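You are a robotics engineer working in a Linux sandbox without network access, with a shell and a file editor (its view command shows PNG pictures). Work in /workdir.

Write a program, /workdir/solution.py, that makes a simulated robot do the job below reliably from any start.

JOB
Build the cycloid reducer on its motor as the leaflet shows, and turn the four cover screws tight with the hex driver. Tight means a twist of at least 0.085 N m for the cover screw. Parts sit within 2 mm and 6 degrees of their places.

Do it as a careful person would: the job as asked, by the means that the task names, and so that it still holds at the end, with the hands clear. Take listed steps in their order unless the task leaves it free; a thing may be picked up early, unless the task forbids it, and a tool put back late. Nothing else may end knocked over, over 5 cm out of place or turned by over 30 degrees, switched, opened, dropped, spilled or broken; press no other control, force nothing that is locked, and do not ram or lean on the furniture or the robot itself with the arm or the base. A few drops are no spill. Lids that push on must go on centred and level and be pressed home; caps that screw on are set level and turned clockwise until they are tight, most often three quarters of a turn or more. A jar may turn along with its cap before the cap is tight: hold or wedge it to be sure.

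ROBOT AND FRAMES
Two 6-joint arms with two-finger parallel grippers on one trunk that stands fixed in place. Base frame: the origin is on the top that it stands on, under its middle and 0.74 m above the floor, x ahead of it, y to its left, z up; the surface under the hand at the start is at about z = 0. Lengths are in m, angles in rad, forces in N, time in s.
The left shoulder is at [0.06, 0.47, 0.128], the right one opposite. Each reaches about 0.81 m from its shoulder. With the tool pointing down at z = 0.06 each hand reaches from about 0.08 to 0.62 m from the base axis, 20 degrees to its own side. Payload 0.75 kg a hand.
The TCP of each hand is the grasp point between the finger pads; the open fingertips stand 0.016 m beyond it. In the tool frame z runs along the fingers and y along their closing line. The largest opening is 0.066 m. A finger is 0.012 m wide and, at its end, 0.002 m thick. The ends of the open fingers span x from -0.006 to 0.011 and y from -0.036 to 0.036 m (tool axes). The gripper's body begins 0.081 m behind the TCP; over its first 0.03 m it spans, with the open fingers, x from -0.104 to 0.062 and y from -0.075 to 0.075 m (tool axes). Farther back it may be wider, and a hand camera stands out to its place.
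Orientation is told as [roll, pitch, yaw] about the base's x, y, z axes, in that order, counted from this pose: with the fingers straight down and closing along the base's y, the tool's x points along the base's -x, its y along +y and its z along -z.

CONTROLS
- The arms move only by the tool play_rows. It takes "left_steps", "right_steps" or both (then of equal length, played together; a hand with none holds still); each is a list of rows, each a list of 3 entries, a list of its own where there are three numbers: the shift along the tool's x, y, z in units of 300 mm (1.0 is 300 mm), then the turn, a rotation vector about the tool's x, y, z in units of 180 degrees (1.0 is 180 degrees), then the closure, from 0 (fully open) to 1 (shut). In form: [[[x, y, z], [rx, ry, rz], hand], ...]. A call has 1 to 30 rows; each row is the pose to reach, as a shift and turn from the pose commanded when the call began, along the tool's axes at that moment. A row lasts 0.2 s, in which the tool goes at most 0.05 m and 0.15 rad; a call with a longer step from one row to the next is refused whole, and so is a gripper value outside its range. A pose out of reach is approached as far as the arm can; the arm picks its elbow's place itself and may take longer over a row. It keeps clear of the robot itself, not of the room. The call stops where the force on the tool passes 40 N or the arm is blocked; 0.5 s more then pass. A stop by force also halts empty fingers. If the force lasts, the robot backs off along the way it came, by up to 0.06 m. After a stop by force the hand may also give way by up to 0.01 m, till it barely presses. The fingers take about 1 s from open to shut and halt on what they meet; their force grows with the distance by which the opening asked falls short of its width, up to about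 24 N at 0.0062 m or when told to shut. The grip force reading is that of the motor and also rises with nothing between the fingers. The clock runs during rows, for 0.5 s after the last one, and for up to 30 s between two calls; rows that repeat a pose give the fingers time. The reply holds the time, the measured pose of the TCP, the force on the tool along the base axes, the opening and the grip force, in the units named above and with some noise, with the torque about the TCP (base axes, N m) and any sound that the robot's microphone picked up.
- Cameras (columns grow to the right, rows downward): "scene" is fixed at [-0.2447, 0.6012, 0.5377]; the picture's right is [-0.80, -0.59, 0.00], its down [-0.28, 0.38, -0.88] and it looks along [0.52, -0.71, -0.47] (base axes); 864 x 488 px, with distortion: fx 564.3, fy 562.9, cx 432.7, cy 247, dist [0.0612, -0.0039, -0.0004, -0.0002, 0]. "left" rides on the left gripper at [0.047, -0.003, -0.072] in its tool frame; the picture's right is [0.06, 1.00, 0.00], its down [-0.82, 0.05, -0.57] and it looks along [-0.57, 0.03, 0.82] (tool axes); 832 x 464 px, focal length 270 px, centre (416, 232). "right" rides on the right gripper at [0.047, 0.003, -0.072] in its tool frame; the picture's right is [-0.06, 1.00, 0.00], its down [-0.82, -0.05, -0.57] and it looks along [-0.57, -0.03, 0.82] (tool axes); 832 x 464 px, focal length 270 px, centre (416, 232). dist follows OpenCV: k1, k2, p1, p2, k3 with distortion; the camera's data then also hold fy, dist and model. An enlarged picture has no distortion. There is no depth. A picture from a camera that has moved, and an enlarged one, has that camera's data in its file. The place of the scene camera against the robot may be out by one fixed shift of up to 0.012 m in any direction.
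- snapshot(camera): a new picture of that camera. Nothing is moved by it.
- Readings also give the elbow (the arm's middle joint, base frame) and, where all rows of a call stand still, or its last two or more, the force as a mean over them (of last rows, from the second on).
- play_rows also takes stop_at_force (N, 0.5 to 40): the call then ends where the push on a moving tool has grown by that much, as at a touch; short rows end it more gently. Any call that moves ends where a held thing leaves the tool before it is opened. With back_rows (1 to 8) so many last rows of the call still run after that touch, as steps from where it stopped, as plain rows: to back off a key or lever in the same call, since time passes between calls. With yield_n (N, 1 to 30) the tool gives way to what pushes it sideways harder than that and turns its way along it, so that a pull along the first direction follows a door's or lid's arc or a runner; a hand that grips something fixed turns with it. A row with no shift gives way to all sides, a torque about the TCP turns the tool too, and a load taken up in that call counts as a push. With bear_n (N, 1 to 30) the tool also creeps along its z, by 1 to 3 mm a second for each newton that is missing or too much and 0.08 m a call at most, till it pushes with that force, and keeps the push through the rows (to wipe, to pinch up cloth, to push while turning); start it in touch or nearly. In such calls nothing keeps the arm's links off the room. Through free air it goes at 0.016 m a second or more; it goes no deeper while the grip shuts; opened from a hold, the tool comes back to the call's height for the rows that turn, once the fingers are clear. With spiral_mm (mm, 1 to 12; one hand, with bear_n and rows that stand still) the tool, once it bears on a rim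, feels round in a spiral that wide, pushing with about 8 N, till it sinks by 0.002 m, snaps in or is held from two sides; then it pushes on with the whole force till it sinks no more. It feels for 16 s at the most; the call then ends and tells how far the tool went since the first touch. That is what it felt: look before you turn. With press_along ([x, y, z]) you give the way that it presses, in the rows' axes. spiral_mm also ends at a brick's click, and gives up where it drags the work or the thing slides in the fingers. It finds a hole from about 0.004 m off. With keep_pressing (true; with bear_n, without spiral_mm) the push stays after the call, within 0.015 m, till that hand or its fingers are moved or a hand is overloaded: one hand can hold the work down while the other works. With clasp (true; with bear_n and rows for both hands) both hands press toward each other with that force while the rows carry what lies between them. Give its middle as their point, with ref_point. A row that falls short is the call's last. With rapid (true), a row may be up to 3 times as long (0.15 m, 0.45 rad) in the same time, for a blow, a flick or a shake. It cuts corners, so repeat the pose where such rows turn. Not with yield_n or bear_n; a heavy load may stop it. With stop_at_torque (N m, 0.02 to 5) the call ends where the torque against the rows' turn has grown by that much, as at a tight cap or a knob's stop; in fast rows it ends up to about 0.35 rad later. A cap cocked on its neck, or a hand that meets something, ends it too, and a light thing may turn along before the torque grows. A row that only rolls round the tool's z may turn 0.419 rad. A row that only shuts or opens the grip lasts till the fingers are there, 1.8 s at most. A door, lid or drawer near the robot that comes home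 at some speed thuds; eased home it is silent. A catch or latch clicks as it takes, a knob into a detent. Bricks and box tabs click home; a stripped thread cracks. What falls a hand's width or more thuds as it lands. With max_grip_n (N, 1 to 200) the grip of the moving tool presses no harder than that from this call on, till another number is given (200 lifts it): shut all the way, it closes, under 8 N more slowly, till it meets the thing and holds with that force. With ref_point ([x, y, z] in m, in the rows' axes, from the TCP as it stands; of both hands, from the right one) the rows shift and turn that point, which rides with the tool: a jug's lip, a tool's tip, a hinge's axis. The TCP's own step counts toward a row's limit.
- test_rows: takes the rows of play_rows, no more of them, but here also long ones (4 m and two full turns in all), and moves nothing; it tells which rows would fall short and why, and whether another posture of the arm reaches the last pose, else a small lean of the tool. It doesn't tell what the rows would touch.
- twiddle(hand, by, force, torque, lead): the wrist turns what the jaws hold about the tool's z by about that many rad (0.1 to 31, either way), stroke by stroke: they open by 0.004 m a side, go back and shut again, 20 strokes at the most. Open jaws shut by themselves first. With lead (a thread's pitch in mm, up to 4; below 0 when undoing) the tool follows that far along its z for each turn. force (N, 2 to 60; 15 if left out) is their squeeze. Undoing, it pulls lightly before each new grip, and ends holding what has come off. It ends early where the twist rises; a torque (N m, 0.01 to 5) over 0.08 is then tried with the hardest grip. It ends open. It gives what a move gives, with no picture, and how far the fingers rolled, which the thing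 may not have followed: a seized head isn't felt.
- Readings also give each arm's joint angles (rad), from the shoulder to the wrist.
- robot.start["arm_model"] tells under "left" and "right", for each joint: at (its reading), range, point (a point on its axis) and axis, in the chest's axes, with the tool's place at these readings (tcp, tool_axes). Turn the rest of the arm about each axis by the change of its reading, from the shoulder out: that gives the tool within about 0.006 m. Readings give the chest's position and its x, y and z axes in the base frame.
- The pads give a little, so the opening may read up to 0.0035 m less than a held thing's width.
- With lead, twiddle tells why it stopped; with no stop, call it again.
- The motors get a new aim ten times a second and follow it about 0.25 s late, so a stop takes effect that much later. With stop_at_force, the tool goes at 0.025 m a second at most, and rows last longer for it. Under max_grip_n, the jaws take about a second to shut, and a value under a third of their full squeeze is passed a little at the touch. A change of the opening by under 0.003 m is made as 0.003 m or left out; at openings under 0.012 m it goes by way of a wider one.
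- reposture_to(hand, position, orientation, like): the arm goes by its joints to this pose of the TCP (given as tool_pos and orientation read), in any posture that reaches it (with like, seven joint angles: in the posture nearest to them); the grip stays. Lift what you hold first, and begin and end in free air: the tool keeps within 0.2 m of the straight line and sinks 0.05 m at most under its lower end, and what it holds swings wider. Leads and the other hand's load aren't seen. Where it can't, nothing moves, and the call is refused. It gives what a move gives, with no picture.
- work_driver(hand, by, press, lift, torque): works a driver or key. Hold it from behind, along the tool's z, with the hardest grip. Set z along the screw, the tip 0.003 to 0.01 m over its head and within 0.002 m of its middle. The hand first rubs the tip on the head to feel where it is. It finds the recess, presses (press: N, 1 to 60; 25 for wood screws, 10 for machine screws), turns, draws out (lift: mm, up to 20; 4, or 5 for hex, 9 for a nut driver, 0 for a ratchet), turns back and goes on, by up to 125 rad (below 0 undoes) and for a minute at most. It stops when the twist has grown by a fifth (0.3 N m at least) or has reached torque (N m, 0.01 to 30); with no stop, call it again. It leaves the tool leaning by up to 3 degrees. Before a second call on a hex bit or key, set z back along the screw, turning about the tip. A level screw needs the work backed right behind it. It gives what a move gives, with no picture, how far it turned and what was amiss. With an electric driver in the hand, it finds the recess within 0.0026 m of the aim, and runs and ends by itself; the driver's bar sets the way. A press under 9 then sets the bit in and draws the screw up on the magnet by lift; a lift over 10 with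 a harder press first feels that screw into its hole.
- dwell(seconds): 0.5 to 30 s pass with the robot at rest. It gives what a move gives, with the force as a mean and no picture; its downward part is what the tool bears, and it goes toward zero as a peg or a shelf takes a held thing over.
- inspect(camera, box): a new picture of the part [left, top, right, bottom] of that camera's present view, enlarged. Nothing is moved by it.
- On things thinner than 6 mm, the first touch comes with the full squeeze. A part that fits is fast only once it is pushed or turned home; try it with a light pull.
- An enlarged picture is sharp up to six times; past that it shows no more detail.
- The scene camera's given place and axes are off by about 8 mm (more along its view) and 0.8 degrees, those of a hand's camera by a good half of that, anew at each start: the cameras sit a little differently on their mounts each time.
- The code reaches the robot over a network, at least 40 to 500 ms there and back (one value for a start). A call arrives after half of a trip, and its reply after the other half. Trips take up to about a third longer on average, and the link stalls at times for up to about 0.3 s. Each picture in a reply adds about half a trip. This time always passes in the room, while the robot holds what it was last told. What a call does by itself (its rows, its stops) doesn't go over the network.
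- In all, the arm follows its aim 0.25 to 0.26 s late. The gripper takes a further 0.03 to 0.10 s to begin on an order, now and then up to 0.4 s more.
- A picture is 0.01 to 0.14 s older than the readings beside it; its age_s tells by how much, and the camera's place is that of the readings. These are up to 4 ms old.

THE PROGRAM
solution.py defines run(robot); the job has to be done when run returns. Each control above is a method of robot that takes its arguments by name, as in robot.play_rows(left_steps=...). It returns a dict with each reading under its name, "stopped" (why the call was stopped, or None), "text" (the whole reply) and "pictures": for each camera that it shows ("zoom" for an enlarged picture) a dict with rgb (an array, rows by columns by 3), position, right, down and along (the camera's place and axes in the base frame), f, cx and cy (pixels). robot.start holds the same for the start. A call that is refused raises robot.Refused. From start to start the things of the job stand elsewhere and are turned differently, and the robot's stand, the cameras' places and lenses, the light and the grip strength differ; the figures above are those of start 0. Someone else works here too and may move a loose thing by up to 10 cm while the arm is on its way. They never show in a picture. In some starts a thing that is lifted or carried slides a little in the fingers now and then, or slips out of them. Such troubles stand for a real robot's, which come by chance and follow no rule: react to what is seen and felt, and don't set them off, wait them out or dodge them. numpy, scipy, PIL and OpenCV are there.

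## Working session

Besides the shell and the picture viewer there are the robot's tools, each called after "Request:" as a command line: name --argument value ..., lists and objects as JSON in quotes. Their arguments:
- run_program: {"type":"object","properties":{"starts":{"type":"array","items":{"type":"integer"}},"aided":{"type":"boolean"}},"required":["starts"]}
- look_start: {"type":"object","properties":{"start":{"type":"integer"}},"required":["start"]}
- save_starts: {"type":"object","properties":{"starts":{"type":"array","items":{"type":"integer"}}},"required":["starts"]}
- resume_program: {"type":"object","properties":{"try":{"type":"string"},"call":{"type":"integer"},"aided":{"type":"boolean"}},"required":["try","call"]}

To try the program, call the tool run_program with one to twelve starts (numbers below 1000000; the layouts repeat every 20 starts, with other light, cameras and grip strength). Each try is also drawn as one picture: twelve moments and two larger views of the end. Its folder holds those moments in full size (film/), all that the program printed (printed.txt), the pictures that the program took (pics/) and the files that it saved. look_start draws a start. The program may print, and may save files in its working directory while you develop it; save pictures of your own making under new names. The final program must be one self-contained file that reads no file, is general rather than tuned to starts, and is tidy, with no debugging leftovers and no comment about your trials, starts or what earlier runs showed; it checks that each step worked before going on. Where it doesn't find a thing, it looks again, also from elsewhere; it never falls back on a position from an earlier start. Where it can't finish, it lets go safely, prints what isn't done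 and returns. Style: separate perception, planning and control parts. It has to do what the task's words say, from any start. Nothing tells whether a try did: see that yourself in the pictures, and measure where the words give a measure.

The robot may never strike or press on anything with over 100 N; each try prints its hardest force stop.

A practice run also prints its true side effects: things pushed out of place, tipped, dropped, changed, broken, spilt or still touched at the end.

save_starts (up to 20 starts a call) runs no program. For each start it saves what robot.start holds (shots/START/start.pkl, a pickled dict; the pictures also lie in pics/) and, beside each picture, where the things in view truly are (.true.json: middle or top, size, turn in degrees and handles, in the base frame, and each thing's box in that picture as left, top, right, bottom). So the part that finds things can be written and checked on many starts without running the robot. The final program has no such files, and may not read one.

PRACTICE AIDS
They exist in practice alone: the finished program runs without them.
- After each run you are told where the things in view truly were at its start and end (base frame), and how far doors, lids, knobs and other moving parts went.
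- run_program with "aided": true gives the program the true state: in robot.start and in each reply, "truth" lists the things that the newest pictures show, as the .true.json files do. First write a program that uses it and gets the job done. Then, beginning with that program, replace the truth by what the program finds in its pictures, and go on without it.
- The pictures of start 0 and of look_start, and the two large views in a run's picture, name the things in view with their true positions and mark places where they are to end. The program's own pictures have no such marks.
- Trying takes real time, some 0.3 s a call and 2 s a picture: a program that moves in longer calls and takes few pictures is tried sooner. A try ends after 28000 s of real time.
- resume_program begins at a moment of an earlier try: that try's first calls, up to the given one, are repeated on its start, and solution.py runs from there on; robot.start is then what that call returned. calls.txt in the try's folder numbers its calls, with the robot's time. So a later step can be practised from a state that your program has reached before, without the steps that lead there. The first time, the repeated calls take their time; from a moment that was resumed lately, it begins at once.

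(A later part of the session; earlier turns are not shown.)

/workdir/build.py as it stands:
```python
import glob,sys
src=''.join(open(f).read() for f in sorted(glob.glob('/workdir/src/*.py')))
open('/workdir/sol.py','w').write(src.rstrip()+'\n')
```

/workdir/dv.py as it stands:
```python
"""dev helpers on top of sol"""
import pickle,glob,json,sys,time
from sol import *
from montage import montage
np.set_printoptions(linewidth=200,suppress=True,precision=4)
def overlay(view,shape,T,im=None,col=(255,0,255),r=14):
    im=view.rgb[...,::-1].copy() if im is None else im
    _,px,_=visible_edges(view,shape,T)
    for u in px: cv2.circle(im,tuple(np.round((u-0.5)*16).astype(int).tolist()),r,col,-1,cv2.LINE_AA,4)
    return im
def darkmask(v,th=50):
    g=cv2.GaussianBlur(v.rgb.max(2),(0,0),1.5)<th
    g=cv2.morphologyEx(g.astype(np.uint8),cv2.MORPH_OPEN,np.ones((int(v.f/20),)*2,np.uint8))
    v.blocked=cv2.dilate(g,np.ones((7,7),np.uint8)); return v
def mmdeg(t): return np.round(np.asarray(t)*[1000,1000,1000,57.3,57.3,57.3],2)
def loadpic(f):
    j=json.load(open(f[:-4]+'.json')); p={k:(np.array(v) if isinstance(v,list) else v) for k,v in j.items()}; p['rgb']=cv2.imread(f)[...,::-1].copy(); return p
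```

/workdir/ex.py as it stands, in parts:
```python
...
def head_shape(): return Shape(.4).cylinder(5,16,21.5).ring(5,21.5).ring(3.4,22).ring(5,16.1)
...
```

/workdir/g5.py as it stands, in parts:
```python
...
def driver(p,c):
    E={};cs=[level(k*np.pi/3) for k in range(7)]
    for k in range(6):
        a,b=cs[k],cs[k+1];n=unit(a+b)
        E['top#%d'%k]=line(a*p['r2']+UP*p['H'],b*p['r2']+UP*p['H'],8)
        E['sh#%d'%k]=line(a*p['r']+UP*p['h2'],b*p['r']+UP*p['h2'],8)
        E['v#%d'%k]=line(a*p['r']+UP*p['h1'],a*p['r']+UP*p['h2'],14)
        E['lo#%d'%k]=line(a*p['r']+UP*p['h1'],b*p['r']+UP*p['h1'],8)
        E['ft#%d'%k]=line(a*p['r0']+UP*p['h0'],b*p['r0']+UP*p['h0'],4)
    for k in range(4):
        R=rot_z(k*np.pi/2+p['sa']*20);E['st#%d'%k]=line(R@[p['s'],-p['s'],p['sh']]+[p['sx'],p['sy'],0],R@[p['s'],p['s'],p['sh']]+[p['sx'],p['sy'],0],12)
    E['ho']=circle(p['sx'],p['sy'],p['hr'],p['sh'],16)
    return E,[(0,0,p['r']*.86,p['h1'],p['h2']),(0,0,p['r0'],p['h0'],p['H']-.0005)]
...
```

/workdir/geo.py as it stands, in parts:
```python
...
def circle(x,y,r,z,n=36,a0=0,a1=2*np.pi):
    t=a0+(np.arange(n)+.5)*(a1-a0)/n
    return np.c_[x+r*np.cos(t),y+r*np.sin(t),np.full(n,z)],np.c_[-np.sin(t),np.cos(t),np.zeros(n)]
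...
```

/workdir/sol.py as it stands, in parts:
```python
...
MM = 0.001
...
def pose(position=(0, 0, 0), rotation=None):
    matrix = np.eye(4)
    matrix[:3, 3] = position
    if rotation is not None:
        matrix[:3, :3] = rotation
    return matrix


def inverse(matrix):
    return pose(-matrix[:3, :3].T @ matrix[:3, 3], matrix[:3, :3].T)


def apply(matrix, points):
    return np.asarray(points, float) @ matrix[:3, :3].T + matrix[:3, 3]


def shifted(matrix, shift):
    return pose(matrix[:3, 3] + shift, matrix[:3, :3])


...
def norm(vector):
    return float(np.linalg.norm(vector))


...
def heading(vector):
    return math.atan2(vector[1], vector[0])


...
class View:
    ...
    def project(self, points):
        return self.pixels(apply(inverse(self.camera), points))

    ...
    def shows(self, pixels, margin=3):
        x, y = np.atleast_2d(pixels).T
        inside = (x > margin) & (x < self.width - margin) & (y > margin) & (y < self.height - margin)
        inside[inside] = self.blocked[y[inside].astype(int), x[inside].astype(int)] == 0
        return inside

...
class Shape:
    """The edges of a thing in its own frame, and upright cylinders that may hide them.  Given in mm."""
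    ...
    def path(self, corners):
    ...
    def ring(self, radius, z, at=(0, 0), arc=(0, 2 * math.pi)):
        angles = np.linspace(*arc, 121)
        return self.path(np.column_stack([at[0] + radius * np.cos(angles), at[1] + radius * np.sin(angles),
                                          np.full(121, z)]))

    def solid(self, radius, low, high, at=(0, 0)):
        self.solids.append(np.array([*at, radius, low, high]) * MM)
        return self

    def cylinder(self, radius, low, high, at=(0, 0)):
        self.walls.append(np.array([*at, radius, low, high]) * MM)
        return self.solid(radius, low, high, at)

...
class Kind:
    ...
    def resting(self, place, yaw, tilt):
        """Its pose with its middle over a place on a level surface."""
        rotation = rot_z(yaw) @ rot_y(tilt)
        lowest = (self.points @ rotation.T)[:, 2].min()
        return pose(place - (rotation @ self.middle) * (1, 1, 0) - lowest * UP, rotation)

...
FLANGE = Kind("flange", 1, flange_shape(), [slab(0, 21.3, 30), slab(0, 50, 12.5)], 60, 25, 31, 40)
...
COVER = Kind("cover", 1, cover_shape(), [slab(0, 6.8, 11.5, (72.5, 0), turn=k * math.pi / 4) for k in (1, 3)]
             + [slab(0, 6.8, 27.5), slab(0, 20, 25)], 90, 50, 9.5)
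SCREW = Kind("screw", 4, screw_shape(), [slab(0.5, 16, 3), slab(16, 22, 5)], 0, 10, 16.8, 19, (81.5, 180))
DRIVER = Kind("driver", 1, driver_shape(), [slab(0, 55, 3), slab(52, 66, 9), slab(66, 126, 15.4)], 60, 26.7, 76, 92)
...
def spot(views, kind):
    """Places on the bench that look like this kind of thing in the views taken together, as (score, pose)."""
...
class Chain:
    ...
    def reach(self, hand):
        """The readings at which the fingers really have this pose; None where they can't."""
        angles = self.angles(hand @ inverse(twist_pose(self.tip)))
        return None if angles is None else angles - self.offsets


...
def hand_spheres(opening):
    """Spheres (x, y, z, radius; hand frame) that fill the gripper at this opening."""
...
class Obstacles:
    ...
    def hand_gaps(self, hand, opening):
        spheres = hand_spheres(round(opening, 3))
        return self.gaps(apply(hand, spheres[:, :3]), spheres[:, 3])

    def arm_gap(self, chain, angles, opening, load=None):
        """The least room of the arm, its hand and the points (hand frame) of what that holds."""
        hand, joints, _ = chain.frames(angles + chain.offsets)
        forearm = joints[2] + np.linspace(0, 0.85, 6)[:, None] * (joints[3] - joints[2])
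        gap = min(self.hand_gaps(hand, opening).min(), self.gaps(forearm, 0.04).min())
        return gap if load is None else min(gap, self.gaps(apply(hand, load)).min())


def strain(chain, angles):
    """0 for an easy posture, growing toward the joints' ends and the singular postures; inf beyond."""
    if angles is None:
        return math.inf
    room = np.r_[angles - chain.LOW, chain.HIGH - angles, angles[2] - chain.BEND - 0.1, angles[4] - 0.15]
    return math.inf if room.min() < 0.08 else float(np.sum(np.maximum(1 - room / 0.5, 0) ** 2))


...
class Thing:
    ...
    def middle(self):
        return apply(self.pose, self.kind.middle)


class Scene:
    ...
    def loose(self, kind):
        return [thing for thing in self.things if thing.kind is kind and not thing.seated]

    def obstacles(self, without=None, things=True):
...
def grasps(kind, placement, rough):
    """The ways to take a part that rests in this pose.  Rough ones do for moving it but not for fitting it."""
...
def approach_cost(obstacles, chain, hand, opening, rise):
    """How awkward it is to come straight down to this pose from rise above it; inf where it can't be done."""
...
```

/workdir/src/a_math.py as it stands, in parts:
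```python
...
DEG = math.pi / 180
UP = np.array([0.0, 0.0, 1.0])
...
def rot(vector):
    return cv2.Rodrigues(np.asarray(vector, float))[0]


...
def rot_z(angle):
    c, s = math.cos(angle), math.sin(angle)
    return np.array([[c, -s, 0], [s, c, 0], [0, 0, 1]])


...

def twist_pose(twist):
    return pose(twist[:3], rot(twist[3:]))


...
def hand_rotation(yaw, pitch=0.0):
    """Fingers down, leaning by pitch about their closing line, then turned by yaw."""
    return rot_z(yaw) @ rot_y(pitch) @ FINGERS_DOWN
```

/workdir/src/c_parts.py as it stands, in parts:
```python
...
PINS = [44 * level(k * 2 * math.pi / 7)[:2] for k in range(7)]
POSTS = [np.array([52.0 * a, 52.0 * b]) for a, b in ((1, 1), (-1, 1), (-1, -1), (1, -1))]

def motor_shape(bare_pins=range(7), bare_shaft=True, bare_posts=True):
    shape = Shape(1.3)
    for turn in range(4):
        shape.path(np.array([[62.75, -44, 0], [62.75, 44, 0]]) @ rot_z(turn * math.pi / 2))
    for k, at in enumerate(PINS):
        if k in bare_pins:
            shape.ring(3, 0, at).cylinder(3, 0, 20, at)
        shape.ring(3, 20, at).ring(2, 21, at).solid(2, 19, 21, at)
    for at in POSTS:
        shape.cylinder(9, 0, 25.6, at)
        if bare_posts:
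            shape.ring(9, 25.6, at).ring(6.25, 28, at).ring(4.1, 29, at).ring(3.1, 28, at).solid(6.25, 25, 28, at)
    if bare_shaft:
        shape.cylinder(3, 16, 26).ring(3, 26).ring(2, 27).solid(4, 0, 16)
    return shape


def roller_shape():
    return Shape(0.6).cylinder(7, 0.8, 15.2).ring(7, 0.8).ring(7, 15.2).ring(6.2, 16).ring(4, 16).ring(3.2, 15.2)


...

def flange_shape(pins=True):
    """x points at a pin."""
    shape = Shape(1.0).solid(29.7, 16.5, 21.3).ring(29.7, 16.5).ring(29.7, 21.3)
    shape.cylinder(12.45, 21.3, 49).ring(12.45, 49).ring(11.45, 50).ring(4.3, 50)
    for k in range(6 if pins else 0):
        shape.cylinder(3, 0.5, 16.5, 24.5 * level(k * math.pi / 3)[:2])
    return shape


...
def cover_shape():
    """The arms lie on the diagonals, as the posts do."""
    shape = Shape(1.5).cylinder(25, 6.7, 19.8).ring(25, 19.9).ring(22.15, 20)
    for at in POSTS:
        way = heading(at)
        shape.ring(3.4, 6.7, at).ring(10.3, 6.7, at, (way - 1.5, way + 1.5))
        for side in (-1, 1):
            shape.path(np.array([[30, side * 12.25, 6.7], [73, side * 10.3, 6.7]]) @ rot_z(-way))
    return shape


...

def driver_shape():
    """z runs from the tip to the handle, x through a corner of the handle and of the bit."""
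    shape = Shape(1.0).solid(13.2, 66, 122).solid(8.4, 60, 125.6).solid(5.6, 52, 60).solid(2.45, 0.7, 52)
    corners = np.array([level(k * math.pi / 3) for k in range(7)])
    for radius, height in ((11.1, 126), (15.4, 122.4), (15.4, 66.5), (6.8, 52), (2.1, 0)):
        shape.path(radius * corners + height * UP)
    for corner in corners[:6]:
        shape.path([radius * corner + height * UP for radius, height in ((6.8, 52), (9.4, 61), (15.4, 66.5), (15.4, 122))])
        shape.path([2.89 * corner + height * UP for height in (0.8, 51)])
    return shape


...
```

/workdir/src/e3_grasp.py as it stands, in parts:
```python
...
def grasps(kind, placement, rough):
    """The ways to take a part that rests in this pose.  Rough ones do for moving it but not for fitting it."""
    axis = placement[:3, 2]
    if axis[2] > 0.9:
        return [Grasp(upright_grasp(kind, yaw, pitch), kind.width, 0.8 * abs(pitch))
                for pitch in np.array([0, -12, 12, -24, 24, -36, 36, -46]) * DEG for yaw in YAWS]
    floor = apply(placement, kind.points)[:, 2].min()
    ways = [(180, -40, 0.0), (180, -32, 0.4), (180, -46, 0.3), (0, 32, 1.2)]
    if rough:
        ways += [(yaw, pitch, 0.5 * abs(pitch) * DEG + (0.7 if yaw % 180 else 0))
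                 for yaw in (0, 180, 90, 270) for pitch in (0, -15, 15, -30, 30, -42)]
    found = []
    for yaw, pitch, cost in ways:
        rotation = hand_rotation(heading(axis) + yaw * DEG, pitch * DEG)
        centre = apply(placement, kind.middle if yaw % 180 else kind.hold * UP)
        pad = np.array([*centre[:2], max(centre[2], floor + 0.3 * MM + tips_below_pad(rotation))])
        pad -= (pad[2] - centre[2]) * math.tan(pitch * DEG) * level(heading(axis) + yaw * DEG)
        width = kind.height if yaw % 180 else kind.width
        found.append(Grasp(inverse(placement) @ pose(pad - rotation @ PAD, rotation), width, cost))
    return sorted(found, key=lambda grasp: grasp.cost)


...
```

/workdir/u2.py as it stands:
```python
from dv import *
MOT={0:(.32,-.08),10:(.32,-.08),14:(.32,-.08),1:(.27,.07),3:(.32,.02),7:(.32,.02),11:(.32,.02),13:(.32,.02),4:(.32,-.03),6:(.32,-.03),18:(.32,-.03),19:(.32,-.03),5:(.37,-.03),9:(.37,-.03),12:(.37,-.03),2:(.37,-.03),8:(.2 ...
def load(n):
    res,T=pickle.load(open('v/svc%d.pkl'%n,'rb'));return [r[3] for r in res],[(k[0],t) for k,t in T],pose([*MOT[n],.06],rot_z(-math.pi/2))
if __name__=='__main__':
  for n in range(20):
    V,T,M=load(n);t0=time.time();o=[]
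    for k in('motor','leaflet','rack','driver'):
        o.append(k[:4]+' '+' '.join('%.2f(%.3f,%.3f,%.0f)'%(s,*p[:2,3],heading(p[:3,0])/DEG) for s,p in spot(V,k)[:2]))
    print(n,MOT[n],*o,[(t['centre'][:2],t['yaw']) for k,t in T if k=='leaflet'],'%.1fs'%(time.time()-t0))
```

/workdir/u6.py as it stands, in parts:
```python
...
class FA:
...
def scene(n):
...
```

```bash
cd /workdir && cat > u7.py <<'E'
from u2 import *
ims=[]
for n in (1,3,5,8):
    V,T,M=load(n)
    for s,p in spot(V,'screw')[:4]:
        P=SCREW.resting(p[:3,3],heading(p[:3,0]),SCREW.tilts[0])
        vs=[v for v in V if v.shows(v.project(p[:3,3]),25)[0]]
        v=min(vs,key=lambda v:norm(v.camera[:3,3]-p[:3,3]))
        c=v.project(p[:3,3]).astype(int);im=v.rgb[...,::-1].copy();im=cv2.copyMakeBorder(im,40,40,40,40,0)[c[1]:c[1]+80,c[0]:c[0]+80];im=cv2.resize(im,None,fx=3,fy=3)
        for z,col in((0,(0,255,0)),(.022,(0,0,255))):
            u=(v.project(apply(P,[0,0,z]))-c+40)*3;cv2.circle(im,tuple(u.astype(int).tolist()),3,col,-1)
        ims.append(im)
cv2.imwrite('v/o.png',np.vstack([np.hstack(ims[i:i+4]) for i in range(0,16,4)]))
E
python3 u7.py | cut -c1-200; sed -n 150,260p ex.py; cat solution.py | head -80
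```

```text
    f=observe(S,A,t,(t.pose@G)[:3,:3],k is FLANGE,name=name+'_a',yaws=np.arange(-2,3)*.1 if k.period else(0,));print('  seen %.2f'%f.share,mmdeg(difference(f.pose,t.pose)));t.pose=f.pose
    H=t.pose@G;A.travel(S.obstacles(),A.chain.reach(shifted(H,.04*UP)))
    f=fitpart(A,k,t.pose,name=name+'_b',reach=.003,spread=(.003,.003,.002,.003,.003,.05));print('  near %.2f'%f.share,mmdeg(difference(f.pose,t.pose)));t.pose=f.pose
    H=t.pose@G;A.grip(k.width+PLAY);A.settle(shifted(H,(k.height-k.floor+.004)*UP));A.glide(H,.004);print('  at',mmdeg(difference(A.hand,H)))
    A.grip(0);print('  shut',mmdeg(difference(A.hand,H)),st(A));held=inverse(A.hand)@t.pose
    A.glide(shifted(H,.04*UP));target=target@pose(rotation=rot_z(turn))
    held=check(A,k,held,name+'_c');A.travel(S.obstacles(t),A.chain.reach(shifted(target,rise*UP)@inverse(held)),apply(held,k.points));held=check(A,k,held,None)
    return A,held,target
def check(A,k,held,n):
    f=fitpart(A,k,A.hand@held,name=n,reach=.003,spread=(.003,.003,.003,.05,.05,.05));h=inverse(A.hand)@f.pose;print('  held %.2f'%f.share,mmdeg(pose_twist(inverse(held)@h)));return h

def screw_grasp(flip,lean):
    """hand in the frame of a lying screw"""
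    p=-lean if flip else lean;R=hand_rotation(math.pi*flip,p);corner=np.array([8.6,0,17.] if flip else [-1.25,0,16.7])*MM
    T=pose(rotation=rot_y(81*DEG));head=apply(T,[0,0,.019])
    return inverse(T)@pose(head-.004*UP-R@corner,R)
def plan_screw(S,arms,t,targets):
    O=S.obstacles(t);out=[]
    for A in arms:
        for flip,leans in((0,(10,20,30)),(1,(10,20,30,40))):
            for lean in leans:
                G=screw_grasp(flip,lean*DEG);a=approach_cost(Obstacles0(O),A.chain,t.pose@G,.02,.03)
                if a==math.inf: continue
                for i,T in targets:
                    for y in np.arange(24)*15*DEG:
                        b=approach_cost(O,A.chain,T@pose(rotation=rot_z(y))@G,.02,.035)
                        if b<math.inf: out.append((a+b-.5*lean*DEG,A,flip,lean,i,y))
    return sorted(out,key=lambda x:x[0])
def Obstacles0(O): return O
def relag(A,H):
    A.lag=A.chain.angles(A.aim)-A.angles
def settle2(A,H,n=2,v=True):
    q=A.chain.reach(H);rates=np.linalg.solve(A.chain.jacobian(q),[0,0,-1,0,0,0]);sg=np.where(np.abs(rates)>.3,np.sign(rates),1)
    lag=A.SAG+sg*A.FRICTION
    for k in range(n):
        ps=row_steps(A.chain,A.chain.angles(A.aim),q+lag-sg*A.SLACK)
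        A.follow(ps+[q+lag-sg*A.SLACK*x for x in(1,1,1,.6,.3,.12,.04,0)]);A.lag=lag
        if v: print('  settle',mmdeg(difference(A.hand,H)))
        lag=lag+(q-A.angles)
def see_screw(S,A,t,R0,name):
    O=S.obstacles();best=(math.inf,None)
    for y in np.arange(24)*15*DEG:
        for p in (0,-.2,.2,-.4,.4):
            R=hand_rotation(y,p);q=vantage(A.chain,A.mount,t.middle,R,.14);c=strain(A.chain,q)+.3*norm(rot_vector(R@R0.T))
            if c<best[0] and O.arm_gap(A.chain,q,A.opening)>.012: best=(c,q)
    A.travel(O,best[1]);v=A.look(t.middle,.03);yaw=heading(t.pose[:3,2])
    f=locate([v],SCREW.shape,[lying(t.middle[:2],yaw+a) for a in np.arange(0,360,15)*DEG],.012,[.001,.005,.005,.2,.02,.01],grain=.6*MM)
    from dv import overlay
    cv2.imwrite(name+'_o.png',overlay(v,SCREW.shape,f.pose));print('  screw %.2f'%f.share,apply(f.pose,SCREW.middle)*1000,heading(f.pose[:3,2])/DEG,math.acos(f.pose[2,2])/DEG)
    t.pose=lying(apply(f.pose,SCREW.middle)[:2],heading(f.pose[:3,2]))
def take_screw(S,A,t,G,name):
    H=t.pose@G;A.travel(S.obstacles(),A.chain.reach(shifted(H,.03*UP)));A.grip(.02);settle2(A,shifted(H,.014*UP))
    f=fitpart(A,SCREW,t.pose,name=name+'_b',reach=.003,spread=(.002,.002,.002,.03,.01,.01));print('  near %.2f'%f.share,mmdeg(difference(f.pose,t.pose)))
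    A.glide(H,.003);print('  at',mmdeg(difference(A.hand,H)),st(A));A.grip(0);print('  shut',mmdeg(difference(A.hand,H)),st(A));held=inverse(A.hand)@t.pose
    A.glide(shifted(H,.035*UP));return check(A,SCREW,held,name+'_c')
def driver_grasp(yaw,lean,h=.088):
    R=hand_rotation(yaw,-lean);return pose(h*UP-R@[.002,0,.004],R)
def TX(r): return [l for l in r['text'].split('\n') if not l.startswith(('stops so far','time','left_','right_','chest'))]
def screws(robot,side='left'):
    return [(t['foot_top_z'][1],t['yaw'],t['tilt']) for t in robot.snapshot(camera=side).get('truth',[]) if 'screw' in t['name'] and t['centre'][2]>.05]
def head_shape(): return Shape(.4).cylinder(5,16,21.5).ring(5,21.5).ring(3.4,22).ring(5,16.1)
def see_driver(A,held,name=None):
    T=A.hand@held;v=A.look(apply(T,[0,0,.03]),.055);v.blocked[:]=0
    Hc=pose([0,0,.088]);sh=Shape().add(DRIVER.shape,inverse(Hc));f=locate([v],sh,[T@Hc],.003,[.0005,.0005,.0003,.03,.03,.02],.7*MM);h=inverse(A.hand)@f.pose@inverse(Hc)
    print('   driver %.2f'%f.share,mmdeg(pose_twist(inverse(held)@h)))
    return h
import sys
sys.path.insert(0,'/workdir')
from ex import *
def run(robot):
    L,R,M=setup(robot,1,(.27,.07));A=R;A.closure=1;held,top=pickle.load(open('/workdir/v/tight.pkl','rb'))
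    H=lambda y,z:pose(top+z*UP,rot_z(y))@inverse(held)
    q=lambda *a:A.chain.reach(H(*a))
    err=lambda y:np.round(mmdeg(difference(A.hand@held,pose(top,rot_z(y)))),1)
    y=heading((A.hand@held)[:3,0]);tip=held[:3,3];A.aim=A.reading
    print(y/DEG,err(y),screws(robot,'right'))
    for k in range(24):
        y-=2*DEG
        A.move([q(y+DEG,-.002),q(y,-.002),q(y,-.002),q(y,-.002)],press=6,point=tip)
        print(round(y/DEG),err(y),st(A),screws(robot,'right'),[l for l in A.reply['text'].split('\n') if 'sound' in l or 'crack' in l])
```

View /workdir/v/o.png

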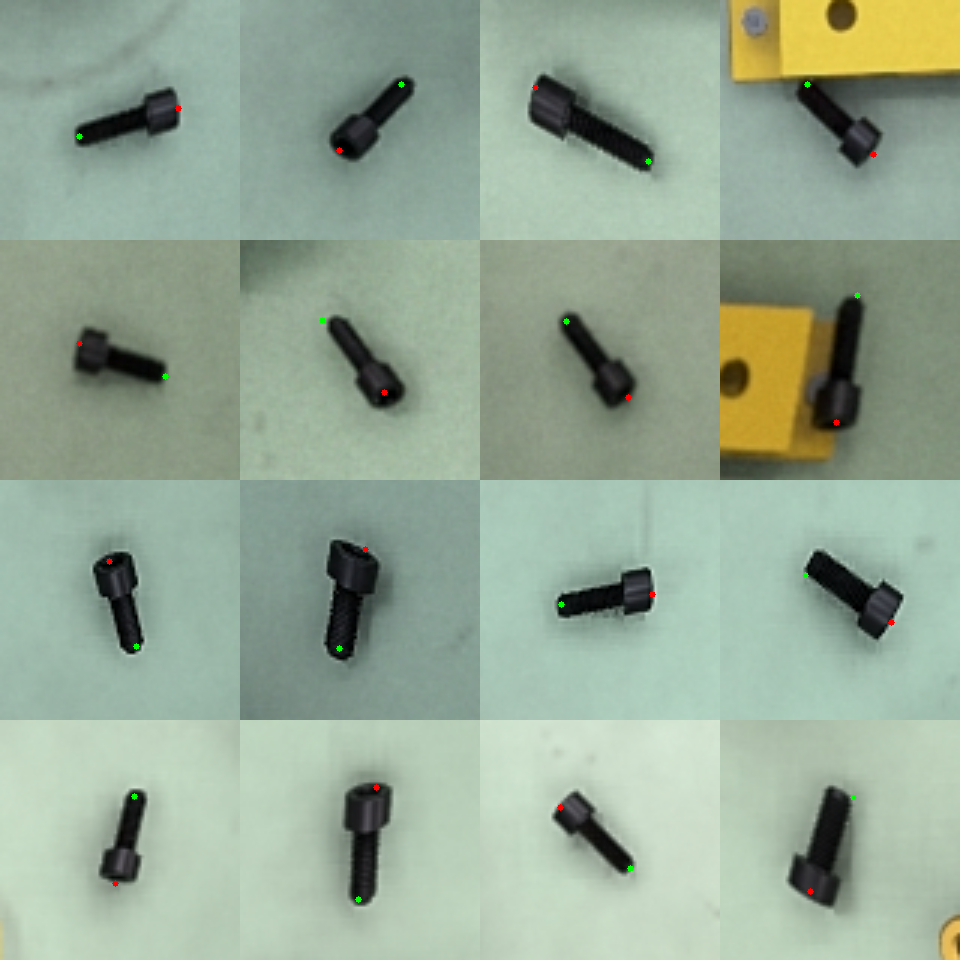

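```bash
cd /workdir
sed -i "/screw yaw/d" u6.py; cat > u7.py <<'E'
from u6 import *
arms=[FA('left'),FA('right')]
S,M=scene(1)
t=min(S.loose(SCREW),key=lambda t:norm(t.middle[:2]-(.171,-.219)))
S.things=[x for x in S.things if x.kind in(SCREW,DRIVER)]
print(t.middle,S.fixtures['rack'][:3,3],S.fixtures['stand'][:3,3],heading(S.fixtures['rack'][:3,0]))
O=S.obstacles(t)
for g in grasps(SCREW,t.pose,True):
    H=t.pose@g.hand;op=g.width+PLAY
    depth=-hand_spheres(round(op,3))[:,2];wanted=np.interp(depth,(-0.017,0.0,0.08),(0.001,0.003,0.007))
    gaps=O.hand_gaps(shifted(H,.0012*UP),op);i=(gaps/wanted).argmin()
    print(np.round(H[:3,2],2),np.round(H[:3,0],2),g.width,[round(approach_cost(O,a.chain,H,op,HOVER),1) for a in arms],'%.1f'%(gaps[i]*1000),np.round(hand_spheres(round(op,3))[i]*1000),strain(arms[1].chain,arms[1].chain.reach(H)))
E
python3 u7.py | cut -c1-200
```

```text
[ 0.1709 -0.2187  0.0045] [ 0.1509 -0.1538  0.    ] [ 0.2349 -0.1574  0.    ] 1.5707963267948966
[-0.45 -0.45 -0.77] [ 0.54  0.54 -0.64] 0.01 [inf, inf] -37.7 [   0.    0. -140.   38.] 0.6573678936285594
[-0. -0. -1.] [-0.71 -0.71  0.  ] 0.01 [inf, inf] -19.1 [ -80.    0. -125.   35.] 0.0
[-0. -0. -1.] [0.71 0.71 0.  ] 0.01 [inf, inf] -2.7 [ -5. -15.   8.   0.] 0.2006953172522352
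[ 0.18  0.18 -0.97] [-0.68 -0.68 -0.26] 0.01 [inf, inf] -3.3 [10. 15.  8.  0.] 0.06497908008975904
[-0.18 -0.18 -0.97] [-0.68 -0.68  0.26] 0.01 [inf, inf] -32.4 [ -42.    0. -112.   22.] 0.0
[-0.18 -0.18 -0.97] [ 0.68  0.68 -0.26] 0.01 [inf, inf] -21.5 [ 47.   0. -92.  17.] 0.4459334481987825
[ 0.18  0.18 -0.97] [0.68 0.68 0.26] 0.01 [inf, inf] -3.6 [ -5. -15.   8.   0.] 0.07253630058822559
[ 0.35  0.35 -0.87] [-0.61 -0.61 -0.5 ] 0.01 [inf, inf] -3.8 [10. 15.  8.  0.] 0.4490354384507111
[-0.35 -0.35 -0.87] [-0.61 -0.61  0.5 ] 0.01 [inf, inf] -29.2 [   0.    0. -140.   38.] 0.0
[-0.35 -0.35 -0.87] [ 0.61  0.61 -0.5 ] 0.01 [inf, inf] -30.6 [ 24.   0. -98.  22.] 0.5975112276600829
[ 0.35  0.35 -0.87] [0.61 0.61 0.5 ] 0.01 [inf, inf] -4.1 [ -5. -15.   8.   0.] 0.4633560264170233
[-0.51 -0.51 -0.69] [ 0.49  0.49 -0.72] 0.01 [inf, inf] -31.4 [ -4.   0. -98.  22.] 0.6814896837104754
[ 0.47  0.47 -0.74] [-0.53 -0.53 -0.67] 0.01 [inf, inf] -5.3 [11. 18.  2.  0.] 0.29523071358484637
[-0.47 -0.47 -0.74] [ 0.53  0.53 -0.67] 0.01 [inf, inf] -33.7 [   0.    0. -140.   38.] 0.6662990058178312
[-0.37 -0.37 -0.85] [ 0.6   0.6  -0.53] 0.01 [inf, inf] -33.3 [ 24.   0. -98.  22.] 0.6116888528339317
[-0. -0. -1.] [ 0.71 -0.71 -0.  ] 0.022 [inf, inf] -6.7 [-3. 16. 13.  0.] 0.0
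[-0. -0. -1.] [-0.71  0.71 -0.  ] 0.022 [inf, inf] -6.7 [  9. -16.  13.   0.] 0.0
[-0.18  0.18 -0.97] [ 0.68 -0.68 -0.26] 0.022 [inf, inf] -7.1 [-3. 16. 13.  0.] 0.0
[ 0.18 -0.18 -0.97] [ 0.68 -0.68  0.26] 0.022 [inf, inf] -5.1 [-3. 16. 13.  0.] 0.0
[ 0.18 -0.18 -0.97] [-0.68  0.68 -0.26] 0.022 [inf, inf] -5.2 [  9. -16.  13.   0.] 0.0
[-0.18  0.18 -0.97] [-0.68  0.68  0.26] 0.022 [inf, inf] -7.4 [  9. -16.  13.   0.] 0.0
[-0.35  0.35 -0.87] [ 0.61 -0.61 -0.5 ] 0.022 [inf, inf] -6.5 [-2. 16. 17.  0.] 0.0
[ 0.35 -0.35 -0.87] [ 0.61 -0.61  0.5 ] 0.022 [inf, inf] -7.3 [-5. 16.  8.  0.] 0.0
[ 0.35 -0.35 -0.87] [-0.61  0.61 -0.5 ] 0.022 [inf, inf] -7.6 [ 10. -16.   8.   0.] 0.0
[-0.35  0.35 -0.87] [-0.61  0.61  0.5 ] 0.022 [inf, inf] -6.2 [  9. -16.  17.   0.] 0.0
[-0.47  0.47 -0.74] [ 0.53 -0.53 -0.67] 0.022 [inf, inf] -7.7 [-2. 16. 17.  0.] 0.0
[ 0.47 -0.47 -0.74] [-0.53  0.53 -0.67] 0.022 [inf, inf] -7.0 [ 10. -16.   8.   0.] 0.017262090188383806
[-0.37 -0.37 -0.85] [-0.6  -0.6   0.53] 0.01 [inf, inf] -32.1 [   0.    0. -140.   38.] 0.0
```

```bash
cd /workdir && cp -r src v/src_b && python3 - <<'E'
import re
def sub(f,a,b):
    s=open(f).read();assert s.count(a)==1,(f,a,s.count(a));open(f,'w').write(s.replace(a,b))
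sub('src/a_math.py','''def twist_pose(twist):''','''def turned(matrix, centre, turn):
    """The pose turned about a point by a rotation vector."""
    return pose(centre - rot(turn) @ centre, rot(turn)) @ matrix


def twist_pose(twist):''')
s=open('src/c_parts.py').read()
a=s.index('def motor_shape');b=s.index('def roller_shape')
s=s[:a]+'''def motor_shape():
    shape = Shape(1.3).cylinder(3, 16, 26).ring(3, 26).ring(2, 27).solid(4, 0, 16)
    for turn in range(4):
        shape.path(np.array([[62.75, -44, 0], [62.75, 44, 0]]) @ rot_z(turn * math.pi / 2))
    for at in PINS:
        shape.ring(3, 0, at).cylinder(3, 0, 20, at).ring(3, 20, at).ring(2, 21, at).solid(2, 19, 21, at)
    for at in POSTS:
        shape.cylinder(9, 0, 25.6, at).solid(6.25, 25, 28, at)
        shape.ring(9, 25.6, at).ring(6.25, 28, at).ring(4.1, 29, at).ring(3.1, 28, at)
    return shape


def shaft_shape():
    """The motor's D shaft; x points away from its flat."""
    shape = Shape(0.3).solid(3, 16, 26.5).ring(4.9, 15.9, arc=(-2.3, 2.3))
    return shape.path([[-3.5, -3.4, 15.9], [-3.5, 3.4, 15.9]])


'''+s[b:]
s=s.replace('def flange_shape(pins=True):','def flange_shape():').replace('for k in range(6 if pins else 0):','for k in range(6):')
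s=s.replace('''        shape.ring(3.4, 6.7, at).ring(10.3, 6.7, at, (way - 1.5, way + 1.5))
''','''        shape.ring(3.4, 6.7, at).ring(10.3, 6.7, at, (way - 1.5, way + 1.5))
        for share in np.linspace(0.4, 1, 6):
            shape.solid(10.2, 0, 6.7, share * at)
''')
s=s.replace('''def driver_shape():''','''def head_shape():
    """What shows of a screw in its hole."""
    return Shape(0.4).cylinder(5, 16, 21.5).ring(5, 21.5).ring(3.4, 22).ring(5, 16.1)


def driver_shape():''')
open('src/c_parts.py','w').write(s)
sub('src/e3_grasp.py','''    ways = [(180, -40, 0.0), (180, -32, 0.4), (180, -46, 0.3), (0, 32, 1.2)]
    if rough:
        ways += [(yaw, pitch, 0.5 * abs(pitch) * DEG + (0.7 if yaw % 180 else 0))
                 for yaw in (0, 180, 90, 270) for pitch in (0, -15, 15, -30, 30, -42)]
    found = []
    for yaw, pitch, cost in ways:
        rotation = hand_rotation(heading(axis) + yaw * DEG, pitch * DEG)
        centre = apply(placement, kind.middle if yaw % 180 else kind.hold * UP)
''','''    ways = [(180, -40, 0.0), (180, -32, 0.4), (180, -46, 0.3), (0, 32, 1.2)]
    if rough:
        ways += [(yaw + flip, pitch, 0.5 * abs(pitch) * DEG + cost) for yaw, cost in ((0, 0), (90, 0.7), (25, 1), (-25, 1))
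                 for flip in (0, 180) for pitch in (0, -15, 15, -30, 30, -42)]
    found = []
    for yaw, pitch, cost in ways:
        rotation, lengthwise = hand_rotation(heading(axis) + yaw * DEG, pitch * DEG), yaw % 180 == 90
        centre = apply(placement, kind.middle if lengthwise else kind.hold * UP)
''')
sub('src/e3_grasp.py','width = kind.height if yaw % 180 else kind.width','width = kind.height if lengthwise else kind.width')
E
python3 build.py; python3 u6.py 0 1 2 3 4 5 6 7 8 9 | cut -c1-220 & python3 u6.py 10 11 12 13 14 15 16 17 18 19 > v/o2.txt; wait; cut -c1-220 v/o2.txt
```

```text
0 r0.0 l0.6 l0.4 r0.2 r0.0 l0.2 l0.5 ca:r0.0 di:r0.3 fl:l0.5 be:r0.0 co:r0.1 sc:r0.3 sc:r0.3 sc:r0.2>r0.2 sc:r0.2 2s
1 r0.0 l0.0 l0.0 l0.0 l0.0 l0.0 l0.3 ca:l0.1 di:l0.1 fl:l0.1 be:r0.3 co:r0.3 sc:l0.6>l0.2 sc:r0.2>r0.2 sc:r0.7 sc:r2.7>r0.2 3s
2 r0.0 r0.1 l0.5 l0.2 r0.5 l0.2 l0.4 ca:l0.3 di:r0.1 fl:l0.3 be:r0.0 co:r0.1 sc:r0.2 sc:r0.2>r0.2 sc:r0.3 sc:r0.4>l0.2 3s
3 r0.0 l0.2 l0.1 l0.1 l0.1 l0.1 l0.1 ca:l0.1 di:l0.1 fl:l0.1 be:r0.3 co:r0.3 sc:l1.5>>r0.2 sc:l0.3 sc:r0.3>r0.2 sc:r0.9 3s
4 l0.4 l0.4 l0.2 l0.0 l0.0 r0.0 l0.3 ca:r0.1 di:l0.3 fl:l0.2 be:r0.1 co:r0.1 sc:r0.3 sc:r0.8 sc:r0.5>r0.3 sc:r1.4 2s
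5 r0.0 r0.0 l0.5 l0.2 l0.1 l0.2 l0.3 ca:r0.1 di:l0.3 fl:l0.3 be:r0.3 co:r0.1 sc:r0.2>l0.2 sc:l0.3 sc:r0.3>r0.2 sc:l0.8 3s
6 r0.0 l0.6 r0.1 l0.1 l0.0 l0.1 l0.3 ca:l0.2 di:l0.2 fl:r0.0 be:r0.0 co:r0.1 sc:r1.2>>l0.2 sc:l0.9>>r0.2 sc:r0.3>r0.2 sc:r1.7 4s
7 r0.0 l0.2 l0.1 l0.0 l0.0 l0.0 l0.1 ca:l0.1 di:l0.1 fl:l0.1 be:r0.2 co:r0.3 sc:r0.3 sc:r0.2>r0.2 sc:r0.4 sc:r0.3 2s
8 r0.1 l0.2 l0.1 r0.1 l0.3 l0.1 l0.2 ca:r0.0 di:l0.1 fl:l0.1 be:r0.1 co:r0.1 sc:r0.4>r0.2 sc:l0.3>l0.2 sc:r0.3>r0.2 sc:r0.5>r0.2 4s
9 l0.5 l0.5 l0.5 l0.3 l0.1 l0.2 l0.4 ca:r0.0 di:l0.3 fl:l0.3 be:r0.1 co:r0.1 sc:l0.4>l0.2 sc:l0.3 sc:r0.2>r0.2 sc:r1.4 3s
10 r0.4 r0.2 r0.0 r0.2 r0.2 l0.3 l0.4 ca:r0.0 di:l0.5 fl:l0.4 be:r0.0 co:r0.1 sc:r0.2>l0.2 sc:r0.4>r0.2 sc:r0.5>r0.2 sc:r0.8 4s
11 l0.2 l0.2 l0.1 l0.0 l0.1 l0.0 l0.1 ca:l1.0 di:l0.1 fl:l0.0 be:l0.0 co:r0.3 sc:r0.2>l0.2 sc:r0.2 sc:r0.3>r0.2 sc:r0.5 3s
12 r0.2 r1.5 r0.2 l0.2 l0.1 l0.1 l0.3 ca:l0.3 di:l0.3 fl:l0.3 be:r0.0 co:r0.1 sc:r0.4>r0.2 sc:l0.3 sc:l0.3>l0.2 sc:r0.7 3s
13 r0.0 l0.2 l0.1 l0.1 l0.0 l0.0 l0.1 ca:l0.2 di:l0.1 fl:l0.1 be:r0.2 co:r0.2 sc:r0.8>r0.3 sc:r0.2 sc:r0.4>l0.2 sc:r0.3 3s
14 r0.0 r0.2 l0.5 l0.3 l0.3 l0.3 r0.2 ca:r0.1 di:l0.5 fl:l0.5 be:r0.0 co:r0.1 sc:r0.5>r0.3 sc:r0.4>r0.2 sc:l0.4 sc:r0.3 3s
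15 r0.0 r0.0 l0.1 l0.0 l0.0 l0.0 l0.2 ca:l0.1 di:l0.1 fl:l0.1 be:r0.1 co:r0.1 sc:r0.3>r0.3 sc:l0.3 sc:r0.4 sc:r1.3 2s
16 l0.0 l0.1 l0.1 l0.0 l0.1 l0.1 l0.3 ca:l0.1 di:l0.0 fl:r0.4 be:r0.5 co:r0.5 sc:r0.5 sc:l0.3>l0.3 sc:l0.3 sc:r0.2 2s
17 r0.0 r0.0 l0.1 l0.1 l0.1 l0.1 l0.1 ca:l0.1 di:l0.1 fl:l0.0 be:r0.0 co:r0.1 sc:r0.2 sc:l0.2>l0.2 sc:r1.6 sc:r1.2 2s
18 r0.0 r0.0 l0.2 l0.0 l0.1 l0.1 l0.3 ca:l0.3 di:l0.3 fl:l0.2 be:l0.2 co:r0.1 sc:r0.7>r0.2 sc:l0.3>l0.2 sc:r1.1>l0.2 sc:r0.5 4s
19 l0.5 l0.4 r0.0 l0.0 l0.0 l0.1 l0.3 ca:l0.3 di:l0.2 fl:l0.2 be:r0.0 co:r0.1 sc:r0.3>l0.2 sc:r1.1 sc:r0.3>r0.2 sc:r1.3 3s
```

```bash
cd /workdir && cat > src/e4_drive.py <<'E'
# ======================================================================================
# Planning: the driver's grasp and its strokes
# ======================================================================================

HANDLE_PAD = np.array([2.0, 0, 4.0]) * MM
SIXTH = 60 * DEG


def driver_grasp(yaw, lean):
    """The hand in the driver's frame, on two flats of the handle, with the camera on the lower side."""
    rotation = hand_rotation(yaw, -lean)
    return pose(DRIVER.hold * UP - rotation @ HANDLE_PAD, rotation)


def widest_sweep(obstacles, chain, held, head):
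    """The least and the greatest yaw of the widest turn that the arm can give the driver on this screw head."""
    yaws = np.arange(120) * 6 * DEG
    postures = []
    for yaw in yaws[:60]:
        low, high = (chain.reach(pose(head + lift * UP, rot_z(yaw)) @ inverse(held)) for lift in (-0.004, 0.012))
        easy = max(strain(chain, low), strain(chain, high)) < 1.5
        postures.append(low if easy and obstacles.arm_gap(chain, low, DRIVER.width) > 0.012 else None)
    best, first = (0.0, 0.0), 0
    for k, (before, here) in enumerate(zip(postures * 2, (postures * 2)[1:]), 1):
        if before is None or here is None or np.abs(here - before).max() > 0.3:
            first = k
        best = max(best, (yaws[first], yaws[k]), key=lambda span: span[1] - span[0])
    return best


E
python3 build.py; cat > u8.py <<'E'
from u6 import *
arms=[FA('left'),FA('right')]
for n in (0,1,3,4,5,8,16,17):
    S,M=scene(n);D=S.things[0];S.things=[D,Thing(COVER,M@pose([0,0,.026]),True),Thing(FLANGE,M,True)];O=S.obstacles(D);print(n,MOT[n],D.pose[:2,3].round(3))
    for a in arms:
      for lean in (0,10,20,30,36,42,48):
        G=driver_grasp(0,lean*DEG)
        c=min(approach_cost(O,a.chain,D.pose@driver_grasp(y*SIXTH,lean*DEG),.04,.055) for y in range(6))
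        if c<math.inf: print('   ',a.side,lean,'%.1f'%c,[round(np.diff(widest_sweep(O,a.chain,inverse(G),apply(M,[*p*MM,.042])))[0]/DEG) for p in POSTS])
E
python3 u8.py | cut -c1-200
```

```text
0 (0.32, -0.08) [ 0.283 -0.305]
    right 0 0.0 [336, 0, 336, 336]
    right 10 0.0 [336, 150, 336, 336]
    right 20 0.0 [300, 168, 252, 330]
    right 30 0.0 [252, 168, 228, 306]
    right 36 0.1 [240, 168, 216, 276]
    right 42 0.1 [228, 174, 216, 258]
    right 48 0.1 [102, 84, 96, 114]
1 (0.27, 0.07) [ 0.235 -0.157]
    left 30 0.1 [192, 270, 336, 234]
    left 36 0.0 [192, 252, 288, 228]
    left 42 0.0 [192, 240, 264, 216]
    left 48 0.1 [90, 102, 114, 102]
    right 0 0.0 [0, 0, 0, 336]
    right 10 0.0 [102, 0, 0, 252]
    right 20 0.0 [144, 0, 0, 216]
    right 30 0.0 [156, 0, 90, 204]
    right 36 0.0 [162, 60, 102, 204]
    right 42 0.1 [162, 84, 114, 204]
    right 48 0.1 [78, 96, 126, 90]
3 (0.32, 0.02) [ 0.282 -0.204]
    left 48 0.1 [138, 96, 102, 84]
    right 0 0.0 [0, 0, 0, 336]
    right 10 0.0 [162, 0, 0, 336]
    right 20 0.0 [168, 0, 90, 258]
    right 30 0.0 [174, 60, 126, 228]
    right 36 0.0 [180, 84, 138, 222]
    right 42 0.1 [180, 108, 138, 216]
    right 48 0.1 [84, 108, 150, 96]
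4 (0.32, -0.03) [ 0.283 -0.252]
    right 0 0.0 [330, 0, 60, 336]
    right 10 0.0 [330, 0, 174, 336]
    right 20 0.0 [234, 90, 174, 336]
    right 30 0.0 [222, 126, 180, 264]
    right 36 0.1 [210, 132, 180, 246]
    right 42 0.1 [210, 138, 180, 234]
    right 48 0.1 [96, 144, 84, 108]
5 (0.37, -0.03) [ 0.338 -0.255]
    right 0 0.0 [336, 0, 0, 336]
    right 10 0.0 [186, 0, 96, 330]
    right 20 0.0 [180, 0, 138, 294]
    right 30 0.0 [180, 84, 150, 246]
    right 36 0.1 [180, 108, 162, 234]
    right 42 0.1 [180, 120, 162, 222]
    right 48 0.1 [84, 120, 78, 102]
8 (0.27, -0.03) [ 0.234 -0.254]
    right 0 0.0 [336, 0, 336, 336]
    right 10 0.0 [336, 90, 240, 330]
    right 20 0.0 [288, 138, 204, 330]
    right 30 0.0 [246, 150, 198, 282]
    right 36 0.0 [234, 156, 192, 258]
    right 42 0.1 [222, 162, 192, 246]
    right 48 0.1 [102, 78, 90, 108]
16 (0.37, 0.07) [ 0.333 -0.154]
    left 36 0.3 [138, 210, 252, 192]
    left 42 0.0 [138, 210, 240, 192]
    left 48 0.1 [150, 96, 102, 90]
    right 0 0.0 [0, 0, 0, 0]
    right 10 0.0 [0, 0, 0, 114]
    right 20 0.0 [0, 0, 0, 150]
    right 30 0.0 [96, 0, 12, 156]
    right 36 0.1 [108, 0, 60, 162]
    right 42 0.1 [120, 0, 84, 162]
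    right 48 0.1 [126, 48, 96, 84]
17 (0.27, 0.02) [ 0.236 -0.205]
    left 42 0.4 [150, 222, 246, 186]
    left 48 0.1 [78, 102, 108, 90]
    right 0 0.0 [336, 0, 0, 336]
    right 10 0.0 [264, 0, 48, 336]
    right 20 0.0 [216, 36, 126, 294]
    right 30 0.0 [204, 102, 144, 246]
    right 36 0.0 [204, 114, 150, 234]
    right 42 0.1 [204, 126, 156, 222]
    right 48 0.1 [90, 132, 78, 102]
```

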